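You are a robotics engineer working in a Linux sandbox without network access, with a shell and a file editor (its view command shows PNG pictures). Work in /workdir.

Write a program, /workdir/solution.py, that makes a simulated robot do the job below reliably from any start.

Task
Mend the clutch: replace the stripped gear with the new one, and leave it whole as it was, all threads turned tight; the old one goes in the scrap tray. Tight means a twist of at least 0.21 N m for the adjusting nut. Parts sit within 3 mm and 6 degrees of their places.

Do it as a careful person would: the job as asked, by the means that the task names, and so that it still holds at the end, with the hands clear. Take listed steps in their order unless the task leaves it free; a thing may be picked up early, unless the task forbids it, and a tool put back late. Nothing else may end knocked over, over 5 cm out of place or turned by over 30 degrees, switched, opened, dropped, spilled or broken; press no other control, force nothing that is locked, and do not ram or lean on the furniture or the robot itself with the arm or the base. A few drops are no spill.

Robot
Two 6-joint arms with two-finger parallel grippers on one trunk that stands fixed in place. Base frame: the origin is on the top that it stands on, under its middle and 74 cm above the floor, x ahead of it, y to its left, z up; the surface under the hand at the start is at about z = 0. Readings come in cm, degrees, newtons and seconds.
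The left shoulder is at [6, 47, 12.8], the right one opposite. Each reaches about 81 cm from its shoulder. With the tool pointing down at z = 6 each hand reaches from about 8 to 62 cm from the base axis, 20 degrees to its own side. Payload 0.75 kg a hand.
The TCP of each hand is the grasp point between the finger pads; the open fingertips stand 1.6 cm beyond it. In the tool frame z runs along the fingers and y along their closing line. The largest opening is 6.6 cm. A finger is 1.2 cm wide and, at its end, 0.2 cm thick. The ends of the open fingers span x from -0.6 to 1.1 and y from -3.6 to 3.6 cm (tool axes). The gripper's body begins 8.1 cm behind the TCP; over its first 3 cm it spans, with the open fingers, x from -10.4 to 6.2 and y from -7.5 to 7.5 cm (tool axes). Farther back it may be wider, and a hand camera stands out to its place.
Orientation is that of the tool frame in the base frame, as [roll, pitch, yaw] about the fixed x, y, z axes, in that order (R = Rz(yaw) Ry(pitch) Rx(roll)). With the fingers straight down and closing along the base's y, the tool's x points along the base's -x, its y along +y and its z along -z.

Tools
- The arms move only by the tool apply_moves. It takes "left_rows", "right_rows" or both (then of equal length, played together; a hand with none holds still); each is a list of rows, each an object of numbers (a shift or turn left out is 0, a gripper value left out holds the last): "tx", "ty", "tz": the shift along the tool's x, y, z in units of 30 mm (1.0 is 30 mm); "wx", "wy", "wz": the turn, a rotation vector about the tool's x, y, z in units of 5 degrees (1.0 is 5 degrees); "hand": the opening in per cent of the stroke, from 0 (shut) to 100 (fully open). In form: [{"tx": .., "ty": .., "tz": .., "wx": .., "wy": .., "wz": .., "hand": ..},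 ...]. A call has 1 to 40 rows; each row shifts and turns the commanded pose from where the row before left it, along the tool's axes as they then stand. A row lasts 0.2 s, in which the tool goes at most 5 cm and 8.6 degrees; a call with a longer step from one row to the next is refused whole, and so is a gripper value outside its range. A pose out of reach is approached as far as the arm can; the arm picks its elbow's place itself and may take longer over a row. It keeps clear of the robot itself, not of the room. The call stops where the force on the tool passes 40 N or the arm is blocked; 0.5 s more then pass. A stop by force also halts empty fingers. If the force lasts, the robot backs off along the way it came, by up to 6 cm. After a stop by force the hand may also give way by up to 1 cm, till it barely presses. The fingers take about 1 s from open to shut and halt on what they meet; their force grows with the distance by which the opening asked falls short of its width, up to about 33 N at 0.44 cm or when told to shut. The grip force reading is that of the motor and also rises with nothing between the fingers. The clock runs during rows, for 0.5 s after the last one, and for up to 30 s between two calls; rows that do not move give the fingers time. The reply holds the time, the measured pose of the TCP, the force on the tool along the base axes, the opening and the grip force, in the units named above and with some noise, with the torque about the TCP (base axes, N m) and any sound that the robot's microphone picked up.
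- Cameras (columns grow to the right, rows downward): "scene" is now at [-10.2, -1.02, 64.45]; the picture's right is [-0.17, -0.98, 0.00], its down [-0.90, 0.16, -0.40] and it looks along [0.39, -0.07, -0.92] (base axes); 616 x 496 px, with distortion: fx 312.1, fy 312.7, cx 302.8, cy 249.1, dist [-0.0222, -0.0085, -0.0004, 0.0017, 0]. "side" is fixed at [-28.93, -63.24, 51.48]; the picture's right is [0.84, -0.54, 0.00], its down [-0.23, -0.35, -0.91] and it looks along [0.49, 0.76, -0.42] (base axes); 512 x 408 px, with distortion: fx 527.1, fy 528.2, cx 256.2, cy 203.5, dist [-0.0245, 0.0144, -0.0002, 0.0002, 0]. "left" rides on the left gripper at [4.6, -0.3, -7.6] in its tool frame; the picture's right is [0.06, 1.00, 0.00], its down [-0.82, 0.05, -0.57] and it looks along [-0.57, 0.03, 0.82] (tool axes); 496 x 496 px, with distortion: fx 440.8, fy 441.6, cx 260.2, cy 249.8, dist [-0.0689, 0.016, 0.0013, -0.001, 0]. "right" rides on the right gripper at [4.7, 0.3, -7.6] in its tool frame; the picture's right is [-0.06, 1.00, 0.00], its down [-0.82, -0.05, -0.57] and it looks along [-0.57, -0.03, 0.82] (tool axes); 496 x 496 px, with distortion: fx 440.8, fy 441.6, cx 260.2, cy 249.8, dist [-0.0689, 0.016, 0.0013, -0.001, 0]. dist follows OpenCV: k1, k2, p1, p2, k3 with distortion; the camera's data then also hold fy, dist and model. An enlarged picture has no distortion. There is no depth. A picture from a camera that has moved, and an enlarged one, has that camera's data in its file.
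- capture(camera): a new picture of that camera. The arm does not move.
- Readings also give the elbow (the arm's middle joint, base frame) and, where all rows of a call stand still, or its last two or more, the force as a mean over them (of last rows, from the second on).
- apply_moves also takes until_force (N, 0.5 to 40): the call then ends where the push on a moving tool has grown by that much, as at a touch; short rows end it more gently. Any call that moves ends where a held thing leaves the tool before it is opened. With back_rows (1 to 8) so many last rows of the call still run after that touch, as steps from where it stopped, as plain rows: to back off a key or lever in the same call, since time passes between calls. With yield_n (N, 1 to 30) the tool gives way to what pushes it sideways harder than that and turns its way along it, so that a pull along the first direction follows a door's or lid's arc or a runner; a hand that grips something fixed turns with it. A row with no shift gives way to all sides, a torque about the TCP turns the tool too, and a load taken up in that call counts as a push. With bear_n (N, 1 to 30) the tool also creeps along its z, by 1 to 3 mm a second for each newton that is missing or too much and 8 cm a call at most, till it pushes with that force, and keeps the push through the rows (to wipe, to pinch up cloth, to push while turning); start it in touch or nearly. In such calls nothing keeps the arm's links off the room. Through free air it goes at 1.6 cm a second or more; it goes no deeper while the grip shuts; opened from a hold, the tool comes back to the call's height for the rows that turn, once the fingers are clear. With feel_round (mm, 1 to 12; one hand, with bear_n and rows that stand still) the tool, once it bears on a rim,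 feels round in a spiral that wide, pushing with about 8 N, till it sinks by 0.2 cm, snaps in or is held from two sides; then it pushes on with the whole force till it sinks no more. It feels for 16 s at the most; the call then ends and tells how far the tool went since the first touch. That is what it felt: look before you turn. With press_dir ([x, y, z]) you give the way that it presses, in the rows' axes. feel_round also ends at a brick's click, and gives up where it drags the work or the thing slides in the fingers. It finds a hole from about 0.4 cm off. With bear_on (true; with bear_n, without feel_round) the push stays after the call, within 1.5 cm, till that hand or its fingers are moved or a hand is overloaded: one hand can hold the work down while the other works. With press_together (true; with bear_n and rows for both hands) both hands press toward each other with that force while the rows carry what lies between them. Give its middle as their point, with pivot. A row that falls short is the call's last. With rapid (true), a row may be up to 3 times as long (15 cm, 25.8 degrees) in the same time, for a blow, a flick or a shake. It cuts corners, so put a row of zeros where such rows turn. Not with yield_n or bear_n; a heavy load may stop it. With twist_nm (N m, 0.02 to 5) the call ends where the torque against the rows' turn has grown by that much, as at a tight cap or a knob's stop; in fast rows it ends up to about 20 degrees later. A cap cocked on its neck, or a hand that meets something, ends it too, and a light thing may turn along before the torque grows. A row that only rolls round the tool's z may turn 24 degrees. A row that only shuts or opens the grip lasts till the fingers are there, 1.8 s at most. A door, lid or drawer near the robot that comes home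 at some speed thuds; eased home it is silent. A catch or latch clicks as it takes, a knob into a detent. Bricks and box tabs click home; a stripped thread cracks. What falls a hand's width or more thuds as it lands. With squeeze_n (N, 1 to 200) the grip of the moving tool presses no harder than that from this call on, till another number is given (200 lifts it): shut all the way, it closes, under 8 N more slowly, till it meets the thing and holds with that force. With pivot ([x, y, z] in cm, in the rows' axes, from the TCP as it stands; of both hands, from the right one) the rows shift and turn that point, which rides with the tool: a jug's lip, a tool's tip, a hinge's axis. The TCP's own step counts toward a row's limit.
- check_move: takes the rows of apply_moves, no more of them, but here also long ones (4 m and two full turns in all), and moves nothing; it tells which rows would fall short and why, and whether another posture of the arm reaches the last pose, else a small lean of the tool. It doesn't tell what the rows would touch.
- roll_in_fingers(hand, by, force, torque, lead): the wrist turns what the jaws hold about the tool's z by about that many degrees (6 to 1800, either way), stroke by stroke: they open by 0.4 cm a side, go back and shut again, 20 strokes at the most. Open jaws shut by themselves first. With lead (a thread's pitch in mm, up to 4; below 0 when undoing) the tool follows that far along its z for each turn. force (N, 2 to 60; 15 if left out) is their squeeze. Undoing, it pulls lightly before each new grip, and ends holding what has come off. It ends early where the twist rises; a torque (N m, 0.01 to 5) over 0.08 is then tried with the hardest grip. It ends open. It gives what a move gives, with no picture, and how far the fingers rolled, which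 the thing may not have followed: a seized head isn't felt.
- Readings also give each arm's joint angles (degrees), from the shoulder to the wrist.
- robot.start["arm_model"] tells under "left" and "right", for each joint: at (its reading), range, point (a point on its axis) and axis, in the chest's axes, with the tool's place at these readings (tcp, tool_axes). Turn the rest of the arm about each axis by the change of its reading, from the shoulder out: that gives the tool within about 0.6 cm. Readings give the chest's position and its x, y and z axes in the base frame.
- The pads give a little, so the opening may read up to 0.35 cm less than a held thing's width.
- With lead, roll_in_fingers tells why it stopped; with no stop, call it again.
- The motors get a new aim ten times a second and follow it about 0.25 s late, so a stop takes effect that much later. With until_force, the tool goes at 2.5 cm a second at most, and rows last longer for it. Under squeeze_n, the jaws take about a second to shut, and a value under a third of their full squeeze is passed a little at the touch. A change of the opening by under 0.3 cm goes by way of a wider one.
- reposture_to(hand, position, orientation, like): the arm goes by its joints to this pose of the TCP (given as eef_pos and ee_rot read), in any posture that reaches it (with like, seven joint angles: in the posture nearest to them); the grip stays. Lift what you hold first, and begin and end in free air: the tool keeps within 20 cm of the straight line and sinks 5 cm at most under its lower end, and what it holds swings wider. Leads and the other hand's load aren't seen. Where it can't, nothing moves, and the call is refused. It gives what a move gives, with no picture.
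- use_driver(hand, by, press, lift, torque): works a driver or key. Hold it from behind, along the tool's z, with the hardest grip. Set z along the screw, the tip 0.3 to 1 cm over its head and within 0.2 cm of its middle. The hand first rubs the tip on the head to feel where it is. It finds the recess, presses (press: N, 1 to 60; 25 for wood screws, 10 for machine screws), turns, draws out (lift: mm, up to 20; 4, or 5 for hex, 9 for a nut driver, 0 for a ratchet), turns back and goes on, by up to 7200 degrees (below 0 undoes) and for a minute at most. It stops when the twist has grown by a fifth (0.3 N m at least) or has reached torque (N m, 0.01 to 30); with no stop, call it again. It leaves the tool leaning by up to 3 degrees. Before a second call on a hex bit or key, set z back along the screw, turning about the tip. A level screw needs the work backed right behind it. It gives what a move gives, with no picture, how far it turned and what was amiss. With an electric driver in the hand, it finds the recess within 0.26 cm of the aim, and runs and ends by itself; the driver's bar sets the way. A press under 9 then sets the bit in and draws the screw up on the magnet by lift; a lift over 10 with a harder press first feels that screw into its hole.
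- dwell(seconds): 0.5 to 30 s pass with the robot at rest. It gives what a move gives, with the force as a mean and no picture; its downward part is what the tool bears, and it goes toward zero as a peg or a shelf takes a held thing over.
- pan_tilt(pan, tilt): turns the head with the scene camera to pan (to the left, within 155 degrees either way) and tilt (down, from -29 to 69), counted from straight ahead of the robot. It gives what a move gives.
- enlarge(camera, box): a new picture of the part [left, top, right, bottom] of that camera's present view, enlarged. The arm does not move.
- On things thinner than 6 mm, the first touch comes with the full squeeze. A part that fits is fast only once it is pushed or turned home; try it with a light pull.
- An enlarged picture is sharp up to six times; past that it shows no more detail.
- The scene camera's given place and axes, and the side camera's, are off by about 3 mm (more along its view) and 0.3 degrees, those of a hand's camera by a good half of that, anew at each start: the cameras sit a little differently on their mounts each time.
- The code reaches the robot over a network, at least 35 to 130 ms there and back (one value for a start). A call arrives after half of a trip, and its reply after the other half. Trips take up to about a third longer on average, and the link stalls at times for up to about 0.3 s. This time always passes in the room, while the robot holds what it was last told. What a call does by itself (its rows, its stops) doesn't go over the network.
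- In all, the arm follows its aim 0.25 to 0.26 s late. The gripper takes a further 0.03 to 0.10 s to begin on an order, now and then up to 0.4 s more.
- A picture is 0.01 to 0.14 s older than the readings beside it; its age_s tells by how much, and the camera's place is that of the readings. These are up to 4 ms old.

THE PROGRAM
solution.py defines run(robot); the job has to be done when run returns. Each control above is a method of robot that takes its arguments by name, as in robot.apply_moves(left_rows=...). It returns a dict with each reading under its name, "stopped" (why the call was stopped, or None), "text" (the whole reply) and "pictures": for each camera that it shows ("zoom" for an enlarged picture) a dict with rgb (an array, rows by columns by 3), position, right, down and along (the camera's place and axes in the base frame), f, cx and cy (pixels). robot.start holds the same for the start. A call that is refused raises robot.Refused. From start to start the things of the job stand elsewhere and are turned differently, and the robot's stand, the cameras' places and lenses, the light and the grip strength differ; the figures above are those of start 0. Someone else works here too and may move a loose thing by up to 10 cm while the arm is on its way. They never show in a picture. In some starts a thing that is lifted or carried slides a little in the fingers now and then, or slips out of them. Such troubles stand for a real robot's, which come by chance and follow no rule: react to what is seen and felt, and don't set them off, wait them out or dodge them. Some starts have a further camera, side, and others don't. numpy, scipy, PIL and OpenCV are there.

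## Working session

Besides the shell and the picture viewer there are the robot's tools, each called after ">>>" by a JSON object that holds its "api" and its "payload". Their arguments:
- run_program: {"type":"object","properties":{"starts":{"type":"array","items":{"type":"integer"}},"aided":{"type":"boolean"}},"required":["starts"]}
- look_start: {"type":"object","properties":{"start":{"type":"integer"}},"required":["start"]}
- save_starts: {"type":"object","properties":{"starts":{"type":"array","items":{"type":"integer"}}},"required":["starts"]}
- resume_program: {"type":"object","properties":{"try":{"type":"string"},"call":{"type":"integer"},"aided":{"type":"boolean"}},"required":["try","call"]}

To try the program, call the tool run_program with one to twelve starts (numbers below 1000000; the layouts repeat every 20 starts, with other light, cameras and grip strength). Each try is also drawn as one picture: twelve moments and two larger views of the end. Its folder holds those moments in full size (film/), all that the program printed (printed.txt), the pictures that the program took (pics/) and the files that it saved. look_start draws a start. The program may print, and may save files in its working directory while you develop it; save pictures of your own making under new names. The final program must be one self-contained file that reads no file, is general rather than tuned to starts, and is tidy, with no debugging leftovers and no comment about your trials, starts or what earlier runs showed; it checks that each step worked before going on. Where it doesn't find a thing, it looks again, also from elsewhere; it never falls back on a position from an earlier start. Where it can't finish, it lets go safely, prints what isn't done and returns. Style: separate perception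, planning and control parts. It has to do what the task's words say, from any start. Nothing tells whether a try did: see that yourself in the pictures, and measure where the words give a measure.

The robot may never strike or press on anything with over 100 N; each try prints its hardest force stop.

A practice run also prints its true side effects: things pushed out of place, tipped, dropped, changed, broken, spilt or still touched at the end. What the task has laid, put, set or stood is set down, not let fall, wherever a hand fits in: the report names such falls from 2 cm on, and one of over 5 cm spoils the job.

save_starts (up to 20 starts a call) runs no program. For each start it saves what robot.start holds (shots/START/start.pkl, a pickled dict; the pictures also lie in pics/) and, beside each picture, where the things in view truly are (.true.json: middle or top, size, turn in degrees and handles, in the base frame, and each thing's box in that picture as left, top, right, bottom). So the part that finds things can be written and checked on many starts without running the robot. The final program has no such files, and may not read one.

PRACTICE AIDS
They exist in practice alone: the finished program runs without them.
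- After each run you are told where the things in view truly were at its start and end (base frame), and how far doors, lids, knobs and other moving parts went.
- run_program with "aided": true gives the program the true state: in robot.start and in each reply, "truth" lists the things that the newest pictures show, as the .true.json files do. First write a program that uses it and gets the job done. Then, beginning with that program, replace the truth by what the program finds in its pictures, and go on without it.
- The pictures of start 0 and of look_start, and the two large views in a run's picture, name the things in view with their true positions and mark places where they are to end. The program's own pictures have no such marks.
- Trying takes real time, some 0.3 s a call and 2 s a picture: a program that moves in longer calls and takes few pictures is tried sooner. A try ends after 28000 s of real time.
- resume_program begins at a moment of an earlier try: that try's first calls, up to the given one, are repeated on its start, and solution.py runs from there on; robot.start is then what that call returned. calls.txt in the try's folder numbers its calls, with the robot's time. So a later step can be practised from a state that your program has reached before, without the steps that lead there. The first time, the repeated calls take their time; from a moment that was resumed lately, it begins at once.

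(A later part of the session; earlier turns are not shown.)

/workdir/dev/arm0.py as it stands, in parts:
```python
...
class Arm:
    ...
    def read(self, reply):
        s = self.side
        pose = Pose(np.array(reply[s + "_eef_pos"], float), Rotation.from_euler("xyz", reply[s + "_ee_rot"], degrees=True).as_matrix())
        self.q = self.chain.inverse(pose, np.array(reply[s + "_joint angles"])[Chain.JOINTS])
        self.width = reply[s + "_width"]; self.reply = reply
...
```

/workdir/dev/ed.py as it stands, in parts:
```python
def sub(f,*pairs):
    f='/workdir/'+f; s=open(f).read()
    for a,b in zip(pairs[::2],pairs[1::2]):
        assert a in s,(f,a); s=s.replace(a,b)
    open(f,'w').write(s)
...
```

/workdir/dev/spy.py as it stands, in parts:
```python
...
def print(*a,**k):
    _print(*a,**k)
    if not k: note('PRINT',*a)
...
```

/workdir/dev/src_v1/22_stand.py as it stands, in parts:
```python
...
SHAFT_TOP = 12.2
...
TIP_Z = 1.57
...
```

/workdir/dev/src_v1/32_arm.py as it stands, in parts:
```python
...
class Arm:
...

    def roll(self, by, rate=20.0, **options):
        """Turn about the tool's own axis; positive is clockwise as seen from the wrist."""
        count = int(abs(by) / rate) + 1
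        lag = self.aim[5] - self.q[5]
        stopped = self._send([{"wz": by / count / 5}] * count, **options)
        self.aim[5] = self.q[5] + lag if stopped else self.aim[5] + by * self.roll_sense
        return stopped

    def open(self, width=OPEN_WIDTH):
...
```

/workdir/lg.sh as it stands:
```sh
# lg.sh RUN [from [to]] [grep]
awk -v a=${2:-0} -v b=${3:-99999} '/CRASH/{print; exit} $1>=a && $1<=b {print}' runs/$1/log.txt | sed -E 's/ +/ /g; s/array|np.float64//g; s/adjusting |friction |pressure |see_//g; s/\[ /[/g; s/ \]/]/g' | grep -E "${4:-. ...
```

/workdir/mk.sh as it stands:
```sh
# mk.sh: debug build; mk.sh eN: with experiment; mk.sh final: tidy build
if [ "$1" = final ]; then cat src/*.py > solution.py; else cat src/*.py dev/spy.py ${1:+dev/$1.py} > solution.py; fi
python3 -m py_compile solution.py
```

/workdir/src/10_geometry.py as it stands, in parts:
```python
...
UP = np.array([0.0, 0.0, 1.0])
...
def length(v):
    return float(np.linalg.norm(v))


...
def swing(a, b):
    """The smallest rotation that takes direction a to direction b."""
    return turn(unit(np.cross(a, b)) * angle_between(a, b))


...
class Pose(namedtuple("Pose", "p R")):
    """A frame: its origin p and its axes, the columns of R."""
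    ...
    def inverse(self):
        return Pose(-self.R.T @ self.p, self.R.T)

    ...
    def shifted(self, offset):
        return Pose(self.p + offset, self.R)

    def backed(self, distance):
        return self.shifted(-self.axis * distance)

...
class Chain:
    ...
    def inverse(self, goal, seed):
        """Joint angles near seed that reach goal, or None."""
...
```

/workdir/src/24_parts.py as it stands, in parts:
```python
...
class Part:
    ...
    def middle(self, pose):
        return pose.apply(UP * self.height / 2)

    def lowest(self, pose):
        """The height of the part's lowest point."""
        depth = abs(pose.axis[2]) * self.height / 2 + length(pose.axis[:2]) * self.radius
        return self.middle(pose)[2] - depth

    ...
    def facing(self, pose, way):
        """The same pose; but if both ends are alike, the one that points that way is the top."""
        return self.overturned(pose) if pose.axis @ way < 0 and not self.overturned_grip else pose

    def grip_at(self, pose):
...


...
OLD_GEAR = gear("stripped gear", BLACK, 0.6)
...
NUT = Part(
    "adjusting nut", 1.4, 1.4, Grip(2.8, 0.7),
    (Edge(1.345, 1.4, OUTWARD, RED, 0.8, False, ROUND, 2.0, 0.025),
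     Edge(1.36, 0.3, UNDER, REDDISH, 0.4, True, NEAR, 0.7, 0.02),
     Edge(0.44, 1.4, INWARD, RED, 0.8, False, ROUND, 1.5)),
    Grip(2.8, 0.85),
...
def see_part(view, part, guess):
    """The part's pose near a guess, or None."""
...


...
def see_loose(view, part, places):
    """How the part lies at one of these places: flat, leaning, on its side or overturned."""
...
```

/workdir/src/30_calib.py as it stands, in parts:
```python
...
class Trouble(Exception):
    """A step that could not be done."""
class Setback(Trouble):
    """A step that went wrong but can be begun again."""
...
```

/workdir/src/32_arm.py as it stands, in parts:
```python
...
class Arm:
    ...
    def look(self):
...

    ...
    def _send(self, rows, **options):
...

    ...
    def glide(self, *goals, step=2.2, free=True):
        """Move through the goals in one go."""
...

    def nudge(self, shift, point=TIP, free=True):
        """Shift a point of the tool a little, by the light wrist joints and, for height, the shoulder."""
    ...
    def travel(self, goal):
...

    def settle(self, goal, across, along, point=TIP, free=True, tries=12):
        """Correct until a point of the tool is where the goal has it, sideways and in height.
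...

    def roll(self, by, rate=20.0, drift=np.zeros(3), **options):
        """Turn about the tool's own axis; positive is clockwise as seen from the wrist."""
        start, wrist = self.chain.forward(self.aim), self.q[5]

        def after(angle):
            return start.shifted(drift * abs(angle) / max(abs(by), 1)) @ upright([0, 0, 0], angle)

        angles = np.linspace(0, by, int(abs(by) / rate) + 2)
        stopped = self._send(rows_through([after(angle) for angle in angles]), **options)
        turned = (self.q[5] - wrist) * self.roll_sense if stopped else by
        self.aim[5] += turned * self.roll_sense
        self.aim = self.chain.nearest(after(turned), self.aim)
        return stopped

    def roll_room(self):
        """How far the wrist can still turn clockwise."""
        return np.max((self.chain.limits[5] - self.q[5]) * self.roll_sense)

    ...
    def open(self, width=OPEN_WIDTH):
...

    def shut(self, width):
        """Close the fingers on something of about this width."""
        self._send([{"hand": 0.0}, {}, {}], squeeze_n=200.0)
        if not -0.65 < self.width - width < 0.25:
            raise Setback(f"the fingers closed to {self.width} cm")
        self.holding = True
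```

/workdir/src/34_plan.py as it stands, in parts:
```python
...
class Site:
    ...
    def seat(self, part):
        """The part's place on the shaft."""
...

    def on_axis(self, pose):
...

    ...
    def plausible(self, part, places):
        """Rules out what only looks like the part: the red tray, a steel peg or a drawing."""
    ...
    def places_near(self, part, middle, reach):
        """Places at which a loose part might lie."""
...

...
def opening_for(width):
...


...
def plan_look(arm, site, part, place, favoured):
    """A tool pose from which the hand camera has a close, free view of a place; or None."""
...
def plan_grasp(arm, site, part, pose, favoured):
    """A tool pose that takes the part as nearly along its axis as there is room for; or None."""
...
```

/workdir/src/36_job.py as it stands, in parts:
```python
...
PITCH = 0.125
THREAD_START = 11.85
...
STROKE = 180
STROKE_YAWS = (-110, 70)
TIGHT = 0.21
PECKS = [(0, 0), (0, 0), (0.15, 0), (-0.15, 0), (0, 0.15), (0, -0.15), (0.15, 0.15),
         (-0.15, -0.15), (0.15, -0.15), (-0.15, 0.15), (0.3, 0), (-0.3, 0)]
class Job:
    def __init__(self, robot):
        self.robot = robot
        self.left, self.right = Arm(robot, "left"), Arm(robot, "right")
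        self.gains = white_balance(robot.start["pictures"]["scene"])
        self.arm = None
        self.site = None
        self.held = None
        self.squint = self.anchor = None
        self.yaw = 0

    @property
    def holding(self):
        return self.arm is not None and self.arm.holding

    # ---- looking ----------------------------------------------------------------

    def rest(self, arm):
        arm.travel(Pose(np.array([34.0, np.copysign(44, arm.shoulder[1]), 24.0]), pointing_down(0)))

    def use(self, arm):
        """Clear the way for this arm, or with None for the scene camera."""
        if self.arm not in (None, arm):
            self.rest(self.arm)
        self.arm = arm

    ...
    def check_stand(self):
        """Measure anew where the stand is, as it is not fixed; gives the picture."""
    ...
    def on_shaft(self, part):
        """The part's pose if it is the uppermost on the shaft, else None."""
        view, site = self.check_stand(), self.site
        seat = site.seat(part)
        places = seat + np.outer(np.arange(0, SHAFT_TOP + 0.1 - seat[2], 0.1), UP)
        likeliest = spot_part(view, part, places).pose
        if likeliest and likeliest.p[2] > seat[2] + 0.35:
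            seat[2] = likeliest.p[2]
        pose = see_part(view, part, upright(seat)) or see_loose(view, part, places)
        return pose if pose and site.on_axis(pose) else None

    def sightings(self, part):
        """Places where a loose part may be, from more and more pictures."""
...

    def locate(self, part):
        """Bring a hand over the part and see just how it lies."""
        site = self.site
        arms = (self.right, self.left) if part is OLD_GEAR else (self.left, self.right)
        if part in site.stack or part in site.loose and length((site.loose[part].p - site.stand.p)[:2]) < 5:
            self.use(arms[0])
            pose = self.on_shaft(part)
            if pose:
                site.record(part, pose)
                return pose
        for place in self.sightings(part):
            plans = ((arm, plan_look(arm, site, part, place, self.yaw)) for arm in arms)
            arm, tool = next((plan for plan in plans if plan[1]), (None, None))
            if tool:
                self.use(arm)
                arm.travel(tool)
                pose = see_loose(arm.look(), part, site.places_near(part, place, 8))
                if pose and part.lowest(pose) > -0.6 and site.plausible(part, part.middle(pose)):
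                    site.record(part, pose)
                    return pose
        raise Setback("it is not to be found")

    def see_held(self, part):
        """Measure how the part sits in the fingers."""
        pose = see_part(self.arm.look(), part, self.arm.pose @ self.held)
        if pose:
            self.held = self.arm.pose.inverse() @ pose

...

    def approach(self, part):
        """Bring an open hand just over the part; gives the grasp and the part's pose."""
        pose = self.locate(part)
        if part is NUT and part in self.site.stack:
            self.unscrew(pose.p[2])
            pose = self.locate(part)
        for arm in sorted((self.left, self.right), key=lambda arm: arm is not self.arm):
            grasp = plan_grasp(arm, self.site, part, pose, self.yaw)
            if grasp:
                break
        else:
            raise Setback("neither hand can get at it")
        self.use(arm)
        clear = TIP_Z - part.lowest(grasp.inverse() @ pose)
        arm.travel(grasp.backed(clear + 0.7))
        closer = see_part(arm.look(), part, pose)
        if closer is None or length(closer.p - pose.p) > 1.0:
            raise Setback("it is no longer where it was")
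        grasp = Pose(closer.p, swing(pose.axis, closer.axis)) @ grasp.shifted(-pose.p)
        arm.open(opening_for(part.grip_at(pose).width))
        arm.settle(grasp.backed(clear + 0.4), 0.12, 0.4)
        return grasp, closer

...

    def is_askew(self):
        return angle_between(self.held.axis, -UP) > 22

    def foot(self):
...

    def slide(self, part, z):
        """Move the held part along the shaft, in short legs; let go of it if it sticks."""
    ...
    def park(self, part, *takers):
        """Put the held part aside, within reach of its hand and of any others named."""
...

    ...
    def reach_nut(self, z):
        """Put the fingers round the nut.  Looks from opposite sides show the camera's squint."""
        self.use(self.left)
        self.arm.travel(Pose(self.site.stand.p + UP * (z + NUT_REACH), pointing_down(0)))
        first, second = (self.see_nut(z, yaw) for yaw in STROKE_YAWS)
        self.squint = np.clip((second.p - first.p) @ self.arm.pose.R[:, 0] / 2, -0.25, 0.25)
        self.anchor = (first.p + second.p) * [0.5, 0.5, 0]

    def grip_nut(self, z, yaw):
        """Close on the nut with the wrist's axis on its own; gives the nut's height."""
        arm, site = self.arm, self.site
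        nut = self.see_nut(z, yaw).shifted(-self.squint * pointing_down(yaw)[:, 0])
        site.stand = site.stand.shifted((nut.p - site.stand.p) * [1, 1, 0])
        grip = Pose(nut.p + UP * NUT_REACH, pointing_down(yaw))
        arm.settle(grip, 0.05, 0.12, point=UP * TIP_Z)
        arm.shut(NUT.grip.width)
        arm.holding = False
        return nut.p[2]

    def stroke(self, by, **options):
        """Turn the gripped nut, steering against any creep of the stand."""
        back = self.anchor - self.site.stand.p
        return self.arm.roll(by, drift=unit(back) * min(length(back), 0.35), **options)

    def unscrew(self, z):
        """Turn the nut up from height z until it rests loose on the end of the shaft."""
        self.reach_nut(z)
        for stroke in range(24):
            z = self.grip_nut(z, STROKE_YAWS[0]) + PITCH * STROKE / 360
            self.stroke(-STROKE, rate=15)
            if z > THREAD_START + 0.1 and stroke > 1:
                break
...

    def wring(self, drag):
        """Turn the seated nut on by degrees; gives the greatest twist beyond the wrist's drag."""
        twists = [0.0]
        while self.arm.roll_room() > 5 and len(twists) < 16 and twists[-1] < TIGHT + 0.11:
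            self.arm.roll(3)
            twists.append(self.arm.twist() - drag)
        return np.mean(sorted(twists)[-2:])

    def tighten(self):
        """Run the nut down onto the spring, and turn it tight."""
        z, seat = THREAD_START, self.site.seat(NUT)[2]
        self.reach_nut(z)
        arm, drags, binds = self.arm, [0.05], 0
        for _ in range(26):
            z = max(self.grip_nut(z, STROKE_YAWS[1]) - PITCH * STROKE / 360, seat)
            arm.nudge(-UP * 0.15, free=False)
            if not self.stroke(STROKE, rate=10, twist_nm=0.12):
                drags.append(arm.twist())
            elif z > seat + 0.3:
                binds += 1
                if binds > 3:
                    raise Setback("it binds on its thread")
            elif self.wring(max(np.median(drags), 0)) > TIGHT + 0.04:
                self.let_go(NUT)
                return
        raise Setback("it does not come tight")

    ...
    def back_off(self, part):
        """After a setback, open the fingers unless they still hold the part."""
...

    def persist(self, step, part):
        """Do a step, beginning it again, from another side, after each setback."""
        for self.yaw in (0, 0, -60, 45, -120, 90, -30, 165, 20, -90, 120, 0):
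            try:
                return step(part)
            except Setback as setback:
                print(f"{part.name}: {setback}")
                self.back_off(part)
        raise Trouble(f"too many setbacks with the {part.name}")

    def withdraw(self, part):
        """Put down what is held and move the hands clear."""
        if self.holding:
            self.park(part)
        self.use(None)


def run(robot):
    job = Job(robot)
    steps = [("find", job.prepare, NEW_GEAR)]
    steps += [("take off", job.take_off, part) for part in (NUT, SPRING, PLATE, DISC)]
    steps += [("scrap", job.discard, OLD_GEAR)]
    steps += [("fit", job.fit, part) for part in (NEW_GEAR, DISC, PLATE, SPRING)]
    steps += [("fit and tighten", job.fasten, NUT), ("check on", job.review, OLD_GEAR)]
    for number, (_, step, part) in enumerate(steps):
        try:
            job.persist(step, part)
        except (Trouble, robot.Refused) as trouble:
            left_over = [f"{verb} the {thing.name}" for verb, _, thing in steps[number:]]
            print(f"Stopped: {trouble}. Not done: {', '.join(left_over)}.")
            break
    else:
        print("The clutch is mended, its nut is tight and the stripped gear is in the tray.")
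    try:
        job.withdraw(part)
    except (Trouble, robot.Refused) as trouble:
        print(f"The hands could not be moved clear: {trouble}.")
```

```bash
cd /workdir && for r in runs/02[2-5]_start*; do echo -n "$r: "; grep -E '^ *[0-9]+ +[0-9]+ +stand' $r/log.txt | sed -E 's/ +/ /g; s/array|np.float64//g' | sed -n '$p' | cut -c1-140; echo; done | grep -v '^$'; cat src/34_plan.py
```

```text
runs/022_start12: 1102 2113 stand (([24.25, 6.98, 0. ]), (-1.1)) ([24.5, 7.0, 6.1], -90.0, 0)
runs/022_start19:  726 1301 stand (([14.1 , 7.93, 0. ]), (-2.3)) ([14.4, 7.4, 6.1], -91.0, 0)
runs/022_start20:  345 665 stand None ([14.5, 7.0, 6.1], -90.0, 0)
runs/022_start21:  157 296 stand (([19.76, -3.52, 0. ]), (1.0)) ([19.5, -3.0, 6.1], -90.0, 0)
runs/022_start22:  197 364 stand (([14.73, 7.04, 0. ]), (-0.9)) ([14.5, 7.0, 6.1], -90.0, 0)
runs/023_start22:  590 1061 stand (([14.79, 7.39, 0. ]), (-0.7)) ([14.5, 7.0, 6.1], -90.0, 0)
runs/023_start24:  615 1111 stand (([19.78, 2.17, 0. ]), (0.9)) ([19.5, 1.9, 6.1], -90.0, 0)
runs/023_start25:  386 701 stand (([19.71, 2.04, 0. ]), (1.0)) ([19.5, 2.0, 6.1], -90.0, 0)
runs/023_start26:  610 1075 stand (([14.57, 6.93, 0. ]), (0.3)) ([14.6, 6.9, 6.1], -91.0, 0)
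runs/023_start48:  628 1129 stand (([19.47, 1.98, 0. ]), (0.9)) ([19.5, 2.0, 6.1], -90.0, 0)
runs/023_start68:  636 1110 stand (([20.36, 2.74, 0. ]), (9.8)) ([20.3, 3.0, 6.1], -81.0, 0)
runs/024_start68: 
runs/025_start25:  663 1166 stand (([19.74, 2.07, 0. ]), (1.4)) ([19.5, 2.1, 6.1], -90.0, 0)
runs/025_start27:  643 1142 stand (([19.78, 1.67, 0. ]), (0.9)) ([19.5, 1.9, 6.1], -90.0, 0)
runs/025_start29:  631 1122 stand (([14.43, 7.52, 0. ]), (-1.2)) ([14.5, 7.0, 6.1], -90.0, 0)
runs/025_start30:  647 1136 stand (([14.95, -3.24, 0. ]), (1.6)) ([14.5, -3.0, 6.1], -89.0, 0)
runs/025_start31:  674 1157 stand (([14.04, 2.25, 0. ]), (1.1)) ([14.5, 2.0, 6.1], -90.0, 0)
runs/025_start68:  324 696 stand (([20.25, 2.47, 0. ]), (8.6)) ([20.2, 2.8, 6.1], -82.0, 0)
# =============================================================================
# Planning
# =============================================================================

HUB_TOP = 6.0
TRAY_FLOOR = 0.4
ROOM_BEHIND = 37.0


def outside(excess):
    """Signed distance from a box, given how far points lie beyond each of its faces."""
    return np.linalg.norm(np.maximum(excess, 0), axis=-1) + np.minimum(excess.max(-1), 0)


class Prism(namedtuple("Prism", "pose half rounding top")):
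    """A solid whose footprint is a rectangle, widened all round by rounding."""

    def gap(self, points):
        local = (points - self.pose.p) @ self.pose.R[:, :2]
        return outside(np.abs(local) - self.half) - self.rounding

    def distance(self, points):
        return outside(np.stack([self.gap(points), points[..., 2] - self.top], -1))


def post(place, radius, top):
    return Prism(upright(place), np.zeros(2), radius, top)


class Site:
    """What is known of the things on the table."""

    def __init__(self, stand, tray, board, leaflet):
        self.stand, self.tray, self.board, self.leaflet = stand, tray, board, leaflet
        self.stack = [OLD_GEAR, DISC, PLATE, SPRING, NUT]
        self.loose = {}

    def seat(self, part):
        """The part's place on the shaft."""
        below = self.stack[:self.stack.index(part)] if part in self.stack else self.stack
        return self.stand.p + UP * (HUB_TOP + sum(other.height for other in below))

    def on_axis(self, pose):
        return length((pose.p - self.stand.p)[:2]) < 0.6

    def record(self, part, pose):
        """Note that the part is on the shaft or loose at this pose or, with None, in a hand."""
        if part in self.stack:
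            self.stack.remove(part)
        self.loose.pop(part, None)
        if pose and self.on_axis(pose):
            self.stack.append(part)
        elif pose:
            self.loose[part] = pose

    def tray_floor(self):
        return Prism(self.tray, TRAY.sides / 2, 0, TRAY_FLOOR)

    def pegs(self):
        return [post(self.board.apply([x, y, 0]), 1.1, 1.7)
                for x in (-4.2, 4.5) for y in (-4.6, 4.3) if self.board]

    def supports(self):
        found = [Prism(self.stand, STAND.sides / 2, 0, 1.4), self.tray_floor()] + self.pegs()
        return found + [Prism(self.board, BOARD.sides / 2, 0, BOARD.z)] * bool(self.board)

    def obstacles(self, part):
        """All that the hand must keep off while it deals with this part."""
        found = [post([0, 0, 0], 5.5, 9.0), post([-1, 0, 0], 3.5, 60.0),
                 post([4, 47, 0], 12.0, 15.0), post([4, -47, 0], 12.0, 15.0),
                 Prism(upright([self.stand.p[0] + ROOM_BEHIND + 50, 0, 0]), [50, 200], 0, 100),
                 Prism(self.stand @ upright([0, -1.2, 0]), [0.7, 1.7], 1.8, HUB_TOP),
                 post(self.stand.p, 0.4, SHAFT_TOP)]
        found += [post(self.stand.p, other.radius, self.seat(other)[2] + other.height)
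                  for other in self.stack if other is not part]
        found += [post(other.middle(pose), other.radius, 2 * other.middle(pose)[2] - other.lowest(pose))
                  for other, pose in self.loose.items() if other is not part]
        for way in ([1, 0], [-1, 0], [0, 1], [0, -1]):
            wall = self.tray @ upright(np.r_[way * (TRAY.sides / 2 - 0.3), 0])
            found.append(Prism(wall, (1 - np.abs(way)) * (TRAY.sides / 2 - 0.3), 0.3, 2.8))
        if self.leaflet:
            sheet = self.leaflet @ Pose(np.array([-3.2, 0, 0]), turn([0, 30, 0])) @ upright([15, 0, 0])
            found.append(Prism(sheet, [15, 22], 0, 26.5))
        return found

    def on_ground(self, points):
        """The points, raised or lowered onto whatever bears a part there."""
        tops = [support.top * (support.gap(points) < 0) for support in self.supports()]
        return np.concatenate([points[..., :2], np.max(tops, 0)[..., None]], -1)

    def plausible(self, part, places):
        """Rules out what only looks like the part: the red tray, a steel peg or a drawing."""
        lookalikes = {NUT: [self.tray_floor()], PLATE: self.pegs()}.get(part, [])
        fine = places[..., 2] > -0.1
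        for thing in lookalikes:
            fine &= thing.gap(places) > 0.9
        if self.leaflet:
            ahead, aside, _ = self.leaflet.inverse().apply(places).T
            fine &= (ahead < -2.5) | (np.abs(aside) > 23 + 0.5 * ahead)
        return fine

    def places_near(self, part, middle, reach):
        """Places at which a loose part might lie."""
        places = self.on_ground(level_grid(middle, (reach, reach), 0.25).reshape(-1, 3))
        return places[self.plausible(part, places)]

    def in_tray(self, pose):
        return bool(np.all(np.abs(self.tray.inverse().apply(pose.p)) < np.r_[TRAY.sides / 2 - 2.5, 1.2]))

    def free_spots(self, part, shoulders, wanted):
        """Level places with the wanted room, near the stand but not the robot; the best first."""
        spots = self.on_ground(level_grid([24, 0, 0], (16, 38), 0.5).reshape(-1, 3))
        gaps = [np.abs(support.gap(spots)) for support in self.supports()]
        gaps += [solid.gap(spots) - 1.5 for solid in self.obstacles(part) + [self.tray_floor()]]
        room = np.min(gaps, 0) - max(part.radius, 1.5)
        worth = 20 * np.minimum(room, wanted) - np.linalg.norm(spots - self.stand.p, axis=1)
        for centre, near, far in [(np.zeros(3), 18, 60)] + [(point, 29, 52) for point in shoulders]:
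            reach = np.linalg.norm((spots - centre)[:, :2], axis=1)
            worth -= 4 * np.abs(reach - np.clip(reach, near, far))
        for _ in range(6):
            best = spots[worth.argmax()]
            worth[np.linalg.norm(spots - best, axis=1) < 4] = -np.inf
            yield best


def gripper_points(width):
    """Points on the gripper, in tool axes."""
    def block(x, y, z):
        spans = [np.linspace(low, high, int(abs(high - low) / 0.9) + 2) for low, high in (x, y)]
        return np.stack(np.meshgrid(*spans, z), -1).reshape(-1, 3)

    finger = np.vstack([block((-0.2 - 0.48 * up, 0.8 + 0.23 * up),
                              (width / 2 + 0.1 * up, width / 2 + 0.25 + 0.5 * min(up, 6)), [TIP_Z - up])
                        for up in (0, 0.7, 1.5, 2.5, 3.5, 5, 6.5)])
    return np.vstack([finger, finger * [1, -1, 1],
                      block((-2.2, 2.2), (-7.6, 7.6), [-7.3, -10]),
                      block((3.6, 6.6), (-1.5, 1.5), [-7.2, -10]),
                      block((-11.9, -4), (-2, 2), [-10, -14.4]),
                      block((-3.5, 3.5), (-3.5, 3.5), [-13, -17, -21])])


def opening_for(width):
    return min(width + 1.4, OPEN_WIDTH)


def choose(arm, site, part, width, options):
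    """Of (cost, tool pose) options, the cheapest that the arm reaches with the gripper clear."""
    points = gripper_points(opening_for(width))
    wanted = np.clip(0.25 * (TIP_Z - points[:, 2]), 0, 1.5)
    solids = site.supports() + site.obstacles(part)
    ranked = []
    for cost, tool in options:
        swept = np.stack([tool.backed(distance).apply(points) for distance in (0, 3)])
        room = np.min([solid.distance(swept) for solid in solids] + [swept[..., 2]], (0, 1))
        if np.all(room > 0.5 * wanted - 0.45):
            ranked.append((cost + 4 * max((wanted - room).max(), 0.1), tool))
    ranked.sort(key=lambda pair: pair[0])
    return next((tool for _, tool in ranked if arm.reaches(tool)), None)


YAWS = range(-180, 180, 15)


def plan_overview(arm, site, yaw, height, back):
    """A tool pose to see the whole stand from; it leans if the arm is too short otherwise."""
    middle, R = site.stand.p + UP * HUB_TOP, pointing_down(yaw)
    tool = Pose(UP * (height - HUB_TOP) + R[:, 0] * back, R)
    hinge = unit(np.cross(middle - arm.shoulder, UP))
    options = [Pose(middle, turn(hinge * lean)) @ tool for lean in range(0, 17, 4)]
    return next((pose for pose in options if arm.posture(pose) is not None), options[-1])


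def detour(yaw, favoured=0):
    """The cost of turning the hand away from a favoured yaw."""
    return abs((yaw - favoured + 180) % 360 - 180) / 180


def plan_look(arm, site, part, place, favoured):
    """A tool pose from which the hand camera has a close, free view of a place; or None."""
    options = []
    for yaw in YAWS:
        for height in (6, 10, 15):
            R = pointing_down(yaw)
            tool = Pose(place + UP * height + R[:, 0] * (0.45 * height - 1), R)
            sight = np.linspace(place, tool.apply(arm.cal.given_mount.p), 20)
            hidden = sum(solid.distance(sight).min() < part.radius for solid in site.obstacles(part))
            options.append((detour(yaw, favoured) + height / 8 + hidden, tool))
    return choose(arm, site, part, OPEN_WIDTH, options)


def plan_grasp(arm, site, part, pose, favoured):
    """A tool pose that takes the part as nearly along its axis as there is room for; or None."""
    grip, options = part.grip_at(pose), []
    for yaw in YAWS:
        wish = pointing_down(yaw)[:, 1]
        closing = unit(wish - pose.axis * (wish @ pose.axis))
        if abs(closing[2]) > 0.4 or closing @ wish < 0.9:
            continue
        square = np.stack([np.cross(pose.axis, closing), closing, -pose.axis], 1)
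        askew = np.degrees(np.arctan2(-square[2, 0], -square[2, 2]))
        for lean in {np.clip(-askew, -50, 50), *range(-50, 51, 10)}:
            R = square @ turn([0, askew + lean, 0])
            pinch = pose.apply(UP * grip.z)
            corner = 0.3 * abs(R[2, 2]) + 0.5 * abs(R[2, 0])
            pinch[2] = max(pinch[2], part.lowest(pose) + 0.05 + corner)
            back = -R[:, 2]
            cost = (detour(yaw, favoured) + angle_between(back, UP) / 90
                    + angle_between(back, part.facing(pose, back).axis) / 15)
            options.append((cost, Pose(pinch - R @ (TIP - 0.3 * UP), R)))
    return choose(arm, site, part, grip.width, options)


def tool_for(R, held, place):
    """The tool pose nearest to R that stands the held part upright at a place."""
    R = swing(R @ held.axis, UP) @ R
    return Pose(place - R @ held.p, R)


def plan_release(arm, site, part, held, place, most_lean=25):
    """A tool pose that sets the held part on a place, as upright as the lean allows; or None."""
    options = []
    for yaw in YAWS:
        down = pointing_down(yaw)
        righting = turn_of(swing(down @ held.axis, UP))
        tool = Pose(np.zeros(3), turn(unit(righting) * min(length(righting), most_lean)) @ down)
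        resting = tool @ held
        offset = place - np.r_[part.middle(resting)[:2], part.lowest(resting)]
        options.append((detour(yaw), tool.shifted(offset)))
    return choose(arm, site, part, arm.width, options)
```

View /workdir/runs/023_start68/film.png

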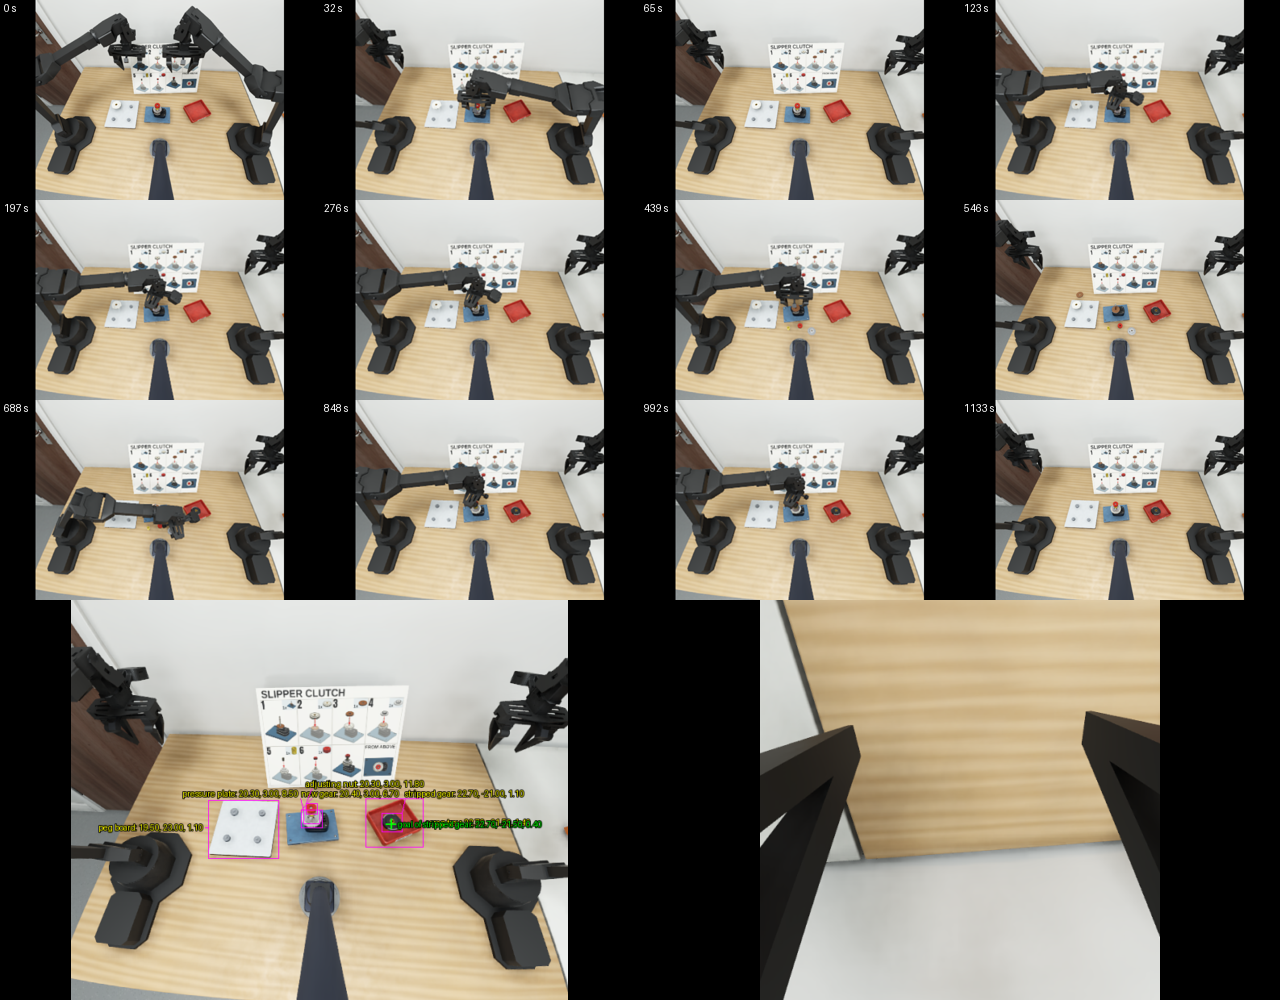

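```bash
cd /workdir && cat dev/ed.py
cat > /tmp/p1.py <<'E'
import sys; sys.path.insert(0,'dev')
from ed import *
def rep(f,a,b):
    s=open(f).read(); assert s.count(a)==1,(f,a[:60],s.count(a)); open(f,'w').write(s.replace(a,b))
def between(f,a,b,new):
    s=open(f).read(); i=s.index(a); j=s.index(b,i); open(f,'w').write(s[:i]+new+s[j:])
A='src/32_arm.py'; J='src/36_job.py'
between(A,'    def roll(self, by','    def roll_room','''    def roll(self, by, rate=20.0, **options):
        """Turn about the tool's own axis; positive is clockwise as seen from the wrist."""
        count, wrist = int(abs(by) / rate) + 1, self.q[5]
        stopped = self._send([{"wz": float(by / count / 5)}] * count, **options)
        self.aim[5] += self.q[5] - wrist if stopped else by * self.roll_sense
        return stopped

''')
rep(J,'self.squint = self.anchor = None','self.squint = 0.0')
between(J,'    def approach(self, part):','    def is_askew','''    def approach(self, part, pose):
        """Bring an open hand just over the part; gives the grasp and the part's pose from there."""
        for arm in sorted((self.left, self.right), key=lambda arm: arm is not self.arm):
            grasp = plan_grasp(arm, self.site, part, pose, self.yaw)
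            if grasp:
                break
        else:
            raise Setback("neither hand can get at it")
        self.use(arm)
        clear = TIP_Z - part.lowest(grasp.inverse() @ pose)
        arm.travel(grasp.backed(clear + 0.7))
        closer = see_part(arm.look(), part, pose)
        if closer is None or length(closer.p - pose.p) > 1.0:
            raise Setback("it is no longer where it was")
        grasp = Pose(closer.p, swing(pose.axis, closer.axis)) @ grasp.shifted(-pose.p)
        arm.open(opening_for(part.grip_at(pose).width))
        arm.settle(grasp.backed(clear + 0.4), 0.12, 0.4)
        return grasp, closer

    def grasp(self, part, pose):
        """Close a hand on the part."""
        grasp, pose = self.approach(part, pose)
        arm = self.arm
        arm.glide(grasp, step=0.5, free=False)
        if (grasp.inverse() @ arm.pose).p[2] < -0.85 \\
                or length(arm.settle(grasp, 0.12, 0.07, free=False, tries=5)) > 0.35:
            raise Setback("the fingers did not get round it")
        self.held = part.facing(arm.pose.inverse() @ pose, -UP)
        self.held.p[1] = 0
        arm.shut(part.grip_at(pose).width)

    def take(self, part):
        """Pick the part up from wherever it is, unless it is in the hand already."""
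        if self.holding:
            return
        pose = self.locate(part)
        if part is NUT and part in self.site.stack and pose.p[2] < THREAD_START + 0.2:
            self.unscrew(pose.p[2])
        else:
            self.grasp(part, pose)
        self.arm.holding = True
        self.site.record(part, None)
        if self.site.on_axis(pose):
            self.slide(part, SHAFT_TOP + 0.6)
        else:
            self.arm.glide(self.arm.pose.shifted(UP * 1.5), step=0.5, free=False)

''')
rep(A,'''            raise Setback(f"the fingers closed to {self.width} cm")
        self.holding = True
''','''            raise Setback(f"the fingers closed to {self.width} cm")
''')
rep(J,'''        self.anchor = (first.p + second.p) * [0.5, 0.5, 0]
''','')
between(J,'        arm.shut(NUT.grip.width)','    def wring','''        arm.shut(NUT.grip.width)
        self.held = arm.pose.inverse() @ nut
        arm.nudge(-UP * 0.15, free=False)
        return nut.p[2]

    def unscrew(self, z):
        """Turn the nut up from height z until it is off its thread; it stays in the fingers."""
        self.reach_nut(z)
        for stroke in range(24):
            z = self.grip_nut(z, STROKE_YAWS[0]) + PITCH * STROKE / 360
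            self.arm.roll(-STROKE, rate=15)
            if z > THREAD_START + 0.1 and stroke > 1 or self.foot()[2] > THREAD_START + 0.25:
                return
        raise Setback("it has not come off its thread")

''')
rep(J,'''            arm.nudge(-UP * 0.15, free=False)
            if not self.stroke(STROKE, rate=10, twist_nm=0.12):''','''            if not arm.roll(STROKE, rate=10, twist_nm=0.12):''')
rep(J,'''"""Close on the nut with the wrist's axis on its own; gives the nut's height."""''','''"""Close on the nut, with the wrist's axis on its own, and bear on it; gives its height."""''')
between(J,'    def locate(self, part):','    def see_held','''    def off_shaft(self, part):
        """Bring a hand over the part if it lies loose; gives its pose or None."""
        site = self.site
        for place in self.sightings(part):
            plans = ((arm, plan_look(arm, site, part, place, self.yaw)) for arm in self.arms_for(part))
            arm, tool = next((plan for plan in plans if plan[1]), (None, None))
            if tool:
                self.use(arm)
                arm.travel(tool)
                pose = see_loose(arm.look(), part, site.places_near(part, place, 8))
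                if pose and part.lowest(pose) > -0.6 and site.plausible(part, part.middle(pose)):
                    return pose
        return None

    def locate(self, part):
        """See just how the part lies, looking first where it was last."""
        site = self.site
        searches = [self.on_shaft, self.off_shaft]
        for search in searches if site.by_shaft(part) else searches[::-1]:
            pose = search(part)
            if pose:
                site.record(part, pose)
                return pose
        raise Setback("it is not to be found")

''')
rep(J,'''        view, site = self.check_stand(), self.site
''','''        self.use(self.arms_for(part)[0])
        view, site = self.check_stand(), self.site
''')
rep(J,'''    # ---- looking ----------------------------------------------------------------

''','''    def arms_for(self, part):
        """Both arms, first the one that is better placed for this part."""
        return (self.right, self.left) if part is OLD_GEAR else (self.left, self.right)

    # ---- looking ----------------------------------------------------------------

''')
rep('src/34_plan.py','''    def record(self, part, pose):''','''    def by_shaft(self, part):
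        """Whether the part was last on the shaft or near it."""
        near = part in self.loose and length((self.loose[part].p - self.stand.p)[:2]) < 5
        return near or part in self.stack

    def record(self, part, pose):''')
between(J,'    def persist(self, step, part):','def run(robot)','''    def persist(self, step, part):
        """Do a step, beginning it again, from another side, after each setback."""
        for attempt, self.yaw in enumerate(SIDES):
            try:
                if attempt:
                    self.back_off(part)
                return step(part)
            except Setback as setback:
                print(f"{part.name}: {setback}")
        self.back_off(part)
        raise Trouble(f"too many setbacks with the {part.name}")

    def withdraw(self, part):
        """Put down what is held and move the hands clear."""
        if self.holding:
            self.park(part)
        self.use(None)


''')
rep(J,'PECKS = [','SIDES = (0, 0, -60, 45, -120, 90, -30, 165, 20, -90, 120, 0)\nPECKS = [')
E
python3 /tmp/p1.py && sh mk.sh && cat src/24_parts.py && cat dev/e12.py
```

```text
def sub(f,*pairs):
    f='/workdir/'+f; s=open(f).read()
    for a,b in zip(pairs[::2],pairs[1::2]):
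        assert a in s,(f,a); s=s.replace(a,b)
    open(f,'w').write(s)
def cut(f,a,b,new):
    f='/workdir/'+f; s=open(f).read(); i=s.index(a); j=s.index(b,i+1) if b else len(s)
    open(f,'w').write(s[:i]+new+s[j:])
# ---- the round parts ----------------------------------------------------------

# A circular edge of a part: its radius and height; the way (radial, axial) that leads off
# the face beside it; that face's colour and width; whether the colour ends at the edge; the
# arc that can be seen (0 faces the camera); its weight in a fit; and how rough it is.
Edge = namedtuple("Edge", "radius z way colour width ends arc weight rough", defaults=[0.0])
OUTWARD, INWARD, OVER, UNDER, NO_EDGE = (1, 0), (-1, 0), (0.9, 0.4), (0.8, -0.6), (0, 0)
ROUND, NEAR, FAR = (0, 360), (-55, 55), (75, 285)
PROBES = np.array([[-2.5], [-1], [1], [2.5]])

# Where a part is pinched: how wide it is there, and how far that is from its foot.
Grip = namedtuple("Grip", "width z")


@dataclass(frozen=True, eq=False)
class Part:
    """A part of the clutch.  Its frame is at its foot, with z along its bore."""

    name: str
    radius: float
    height: float
    grip: Grip
    edges: tuple
    overturned_grip: Grip = None    # these two where it matters which way up it is
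    overturned_edges: tuple = ()
    colour: np.ndarray = None       # these two where it can come to rest on its side
    rims: tuple = ()

    def middle(self, pose):
        return pose.apply(UP * self.height / 2)

    def lowest(self, pose):
        """The height of the part's lowest point."""
        depth = abs(pose.axis[2]) * self.height / 2 + length(pose.axis[:2]) * self.radius
        return self.middle(pose)[2] - depth

    def overturned(self, pose):
        return pose @ Pose(UP * self.height, np.diag([1.0, -1.0, -1.0]))

    def facing(self, pose, way):
        """The same pose; but if both ends are alike, the one that points that way is the top."""
        return self.overturned(pose) if pose.axis @ way < 0 and not self.overturned_grip else pose

    def grip_at(self, pose):
        return self.overturned_grip if self.overturned_grip and pose.axis[2] < -0.5 else self.grip


def gear(name, colour, teeth_weight):
    return Part(name, 2.9, 1.4, Grip(5.8, 0.65), (
        Edge(0.63, 1.4, OUTWARD, BRASS, 0.16, True, ROUND, 1.0),
        Edge(0.65, 1.4, INWARD, colour, 1.0, True, ROUND, 0.5),
        Edge(1.93, 1.4, OUTWARD, colour, 1.0, False, (-100, 100), 0.5),
        Edge(2.71, 1.14, OUTWARD, colour, 0.7, False, ROUND, teeth_weight)))


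OLD_GEAR = gear("stripped gear", BLACK, 0.6)
NEW_GEAR = gear("new gear", WHITE, 2.0)
DISC = Part(
    "friction disc", 2.3, 0.5, Grip(4.6, 0.35),
    (Edge(2.28, 0.5, OUTWARD, BROWN, 1.6, True, ROUND, 2.0),
     Edge(0.5, 0.5, INWARD, BROWN, 1.6, False, ROUND, 1.0)))
PLATE = Part(
    "pressure plate", 2.3, 1.2, Grip(2.8, 0.85),
    (Edge(2.3, 0.32, OUTWARD, GREY, 0.6, False, ROUND, 1.5),
     Edge(1.05, 1.2, OUTWARD, GREY, 0.6, False, ROUND, 1.0),
     Edge(0.44, 1.2, INWARD, GREY, 0.6, False, ROUND, 1.0)),
    Grip(4.6, 0.2),
    (Edge(2.28, 1.2, OUTWARD, GREY, 1.6, False, ROUND, 2.0),
     Edge(1.2, 1.2, NO_EDGE, GREY, 1.6, False, ROUND, 1.3),
     Edge(0.46, 1.2, INWARD, GREY, 1.6, False, ROUND, 1.5)))
SPRING = Part(
    "spring", 0.75, 2.0, Grip(1.5, 0.9),
    (Edge(0.74, 2.0, OVER, YELLOW, 0.24, True, FAR, 1.5),
     Edge(0.75, 0.06, UNDER, YELLOW, 0.24, True, NEAR, 1.0),
     Edge(0.52, 2.0, INWARD, YELLOW, 0.24, False, ROUND, 0.7)),
    colour=YELLOW, rims=((0.73, 0.0), (0.73, 2.0)))
NUT = Part(
    "adjusting nut", 1.4, 1.4, Grip(2.8, 0.7),
    (Edge(1.345, 1.4, OUTWARD, RED, 0.8, False, ROUND, 2.0, 0.025),
     Edge(1.36, 0.3, UNDER, REDDISH, 0.4, True, NEAR, 0.7, 0.02),
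     Edge(0.44, 1.4, INWARD, RED, 0.8, False, ROUND, 1.5)),
    Grip(2.8, 0.85),
    (Edge(1.345, 1.1, OUTWARD, RED, 0.5, False, ROUND, 1.7, 0.025),
     Edge(1.36, 0.0, UNDER, REDDISH, 0.4, True, NEAR, 0.7, 0.02),
     Edge(0.85, 1.4, OUTWARD, RED, 0.4, False, NEAR, 0.3),
     Edge(0.44, 1.4, INWARD, RED, 0.4, False, ROUND, 1.5)),
    colour=RED, rims=((0.8, 0.0), (1.37, 0.3), (1.37, 1.4)))


def project_part(view, points, places, axes):
    """Pixels of a round part's points, for many poses; its x axis is turned to the camera."""
    sideways = unit(np.cross(axes, view.pose.p - places))
    frames = np.stack([np.cross(sideways, axes), sideways, axes + 0 * places], 1)
    return view.project(places[:, None] + points @ frames).astype(np.float32)


def match_edges(view, part, places, axes, blur, count=41):
    """How well the part explains the picture at each of these places, with these axes.

    The right colours alone score 1; sharp edges in the right places add about as much.
    """
    edges = part.edges
    if np.sum(axes * (view.pose.p - places)) < 0:
        edges, places, axes = part.overturned_edges or edges, places + axes * part.height, -axes
    image = view.blurred(blur)
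    gap = 1.1 * blur / view.scale(places.mean(0))
    total = 0.0
    for edge in edges:
        angles = np.radians(np.linspace(*edge.arc, count, endpoint=edge.arc != ROUND))
        steps = np.maximum(gap * PROBES + edge.rough * np.sign(PROBES), -edge.width / 2)
        radii, z = edge.radius + steps * edge.way[0], edge.z + steps * edge.way[1]
        probes = np.stack([radii * np.cos(angles), radii * np.sin(angles), z + 0 * angles], -1)
        pixels = project_part(view, probes.reshape(-1, 3), places, axes)
        face, on, off, beyond = np.split(cv2.remap(image, pixels, None, cv2.INTER_LINEAR), 4, 1)
        contrast = np.log1p(((on - off) ** 2).sum(-1) / 80)
        worth = 1 + 2 * contrast / (3 + contrast)
        if not edge.way[1]:
            worth -= 0.15 * np.log1p((np.gradient(face, axis=1) ** 2).sum(-1) / 80)
        if edge.ends:
            worth *= 1 - 0.5 * likeness(beyond, edge.colour)
        shown = view.shows(pixels[:, -count:])
        total += edge.weight * (shown * likeness(face, edge.colour) * worth).mean(1)
    return total / sum(edge.weight for edge in edges)


def match_outline(view, part, places, axes, blur, count=41):
    """From 0 to 4: how well the part's colour ends just at its outline."""
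    rims = np.vstack([radius * circle(24) + z * UP for radius, z in part.rims])
    pixels = project_part(view, rims, places, axes)
    middle, ways = pixels.mean(1, keepdims=True), circle(count)[:, :2]
    extent = ((pixels - middle) @ ways.T).max(1, keepdims=True)
    reach = (extent / np.maximum(ways @ ways.T, 1e-3)).min(-1, keepdims=True)
    gap = max(blur, 0.05 * view.scale(places.mean(0)))
    probes = np.hstack([middle + ways * (reach + gap * step) for step in PROBES])
    rgb = cv2.remap(view.blurred(blur), probes.astype(np.float32), None, cv2.INTER_LINEAR)
    within, without = np.split(likeness(rgb, part.colour), 2, 1)
    return 4 * (within - without).mean(1)


Fit = namedtuple("Fit", "score pose")


def fit_part(view, part, guess, shift, tilt, match=match_edges):
    """The best pose near a guess that may be off by about this shift (3) and tilt (2)."""
    random = np.random.default_rng(0)
    spread = np.r_[shift, np.radians(tilt)] + 1e-3

    def poses(x):
        axes = unit(guess.axis + x[:, 3:] @ guess.R[:, :2].T)
        return guess.apply(x[:, :3]) + (guess.axis - axes) * 0.8 * part.height, axes

    mean, cov = np.zeros(5), np.diag(spread ** 2)
    widest = max(np.clip(0.5 * shift[1], 0.03, 0.15) * view.scale(guess.p), 1.0)
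    for number, blur in enumerate(np.r_[np.geomspace(widest, 1.0, 9), [1.0] * 3]):
        x = random.multivariate_normal(mean, cov, 200 if number else 700)
        scores = match(view, part, *poses(x), blur) - 0.003 * ((x / spread) ** 2).sum(1)
        best = x[np.argsort(-scores)[:20]]
        step = best.mean(0) - mean
        mean, cov = mean + step, 1.3 * np.cov(best.T) + 0.5 * np.outer(step, step)
    place, axis = poses(mean[None])
    return Fit(float(match(view, part, place, axis, 1.0, 97)[0]),
               Pose(place[0], swing(guess.axis, axis[0]) @ guess.R))


def best_of(fits):
    return max(fits, key=lambda fit: fit.score)


def refine(view, part, guess):
    """The best pose near a guess, whose height and tilt are given up only on clear evidence."""
    if part.rims and abs(guess.axis[2]) < 0.1:
        return fit_part(view, part, guess, (0, 0.15, 0.15), (0, 4), match_outline)
    doubt = 0.18 if part is OLD_GEAR else 0.08
    spreads = ((0.15, 0.01, 0), (0.15, 0.2, 3), (0.4, 0.4, 12))
    fits = [fit_part(view, part, guess, (shift, shift, rise), (tilt, tilt))
            for shift, rise, tilt in spreads]
    return best_of(Fit(score - doubt * rank, pose) for rank, (score, pose) in enumerate(fits))


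def accepted(part, fit):
    return fit.pose if fit.score > (0.95 if part is OLD_GEAR else 1.15) else None


def see_part(view, part, guess):
    """The part's pose near a guess, or None."""
    return accepted(part, refine(view, part, guess))


def spot_part(view, part, places, match=match_edges):
    """The likeliest of these places for the part to stand at."""
    places = places[view.shows(view.project(places), 5)]
    if not len(places):
        return Fit(0.0, None)
    blur = max(0.1 * view.scale(places.mean(0)), 1.0)
    scores = np.concatenate([match(view, part, some, UP, blur, 19)
                             for some in np.array_split(places, len(places) // 3000 + 1)])
    return fit_part(view, part, upright(places[scores.argmax()]), (0.2, 0.2, 0), (0, 0), match)


def spot_loose(view, part, places):
    """Like spot_part, for a part that may lie in any way."""
    return spot_part(view, part, places, match_outline if part.rims else match_edges)


def fit_on_side(view, part, standing):
    """The best pose for the part lying on its side, about where it would be seen standing."""
    middle = view.at_height(view.project(part.middle(standing)), standing.p[2] + part.radius)
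    guesses = (Pose(middle, turn(UP * yaw) @ turn([0, 90, 0])).backed(part.height / 2)
               for yaw in range(0, 360, 30))
    fits = [fit_part(view, part, guess, (0, 0.3, 0.3), (0, 12), match_outline) for guess in guesses]
    return max(fits, key=lambda fit: fit.score + 0.5 * fit_part(
        view, part, fit.pose, (0, 0.02, 0.02), (0, 0.5)).score)


def see_loose(view, part, places):
    """How the part lies at one of these places: flat, leaning, on its side or overturned."""
    rough = spot_part(view, part, places)
    doubtful = part.rims and rough.score < 1.6
    if doubtful:
        rough = spot_loose(view, part, places)
    if rough.score < 0.4:
        return None
    if doubtful:
        on_side = fit_on_side(view, part, rough.pose)
        if on_side.score > rough.score:
            return accepted(part, on_side)
    fits = [refine(view, part, rough.pose)]
    if part.overturned_edges:
        fits.append(refine(view, part, part.overturned(rough.pose)))
    if best_of(fits).score < 1.55 and part is not OLD_GEAR:
        raised = view.at_height(view.project(rough.pose.p), rough.pose.p[2] + 0.3 * part.radius)
        guesses = [Pose(raised, turn(22 * way)) for way in circle(6)]
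        guesses += [part.overturned(guess) for guess in guesses if part.overturned_edges]
        score, pose = best_of(fit_part(view, part, guess, (0.3, 0.3, 0.4), (9, 9)) for guess in guesses)
        fits.append(Fit(score - 0.12, pose))
    return accepted(part, best_of(fits))



def main(robot):
    rng=np.random.default_rng(int(abs(robot.start['left_eef_pos'][0])*100+robot.start['pictures']['left']['f']*10))
    send=Arm._send; left=[4]
    def _send(s,rows,**o):
        if s.holding and len(rows)>14 and not o and left[0] and rng.random()<0.16:
            left[0]-=1; k=rng.integers(2,len(rows)-4)
            send(s,rows[:k]+[dict(rows[k],hand=100.)]); note('INJECT',s.pose.p); send(s,[{'hand':0.},{},{}])
            rows=rows[k+1:]
        return send(s,rows,**o)
    Arm._send=_send
    _run(robot)
```

```bash
cd /workdir && python3 - <<'E'
import sys; sys.path.insert(0,'dev')
from ed import *
sub('src/36_job.py','np.arange(0, SHAFT_TOP + 0.1 - seat[2], 0.1)','np.arange(0, max(SHAFT_TOP - seat[2], 0) + 0.1, 0.1)')
E
sh mk.sh
```

```text
(no output)
```

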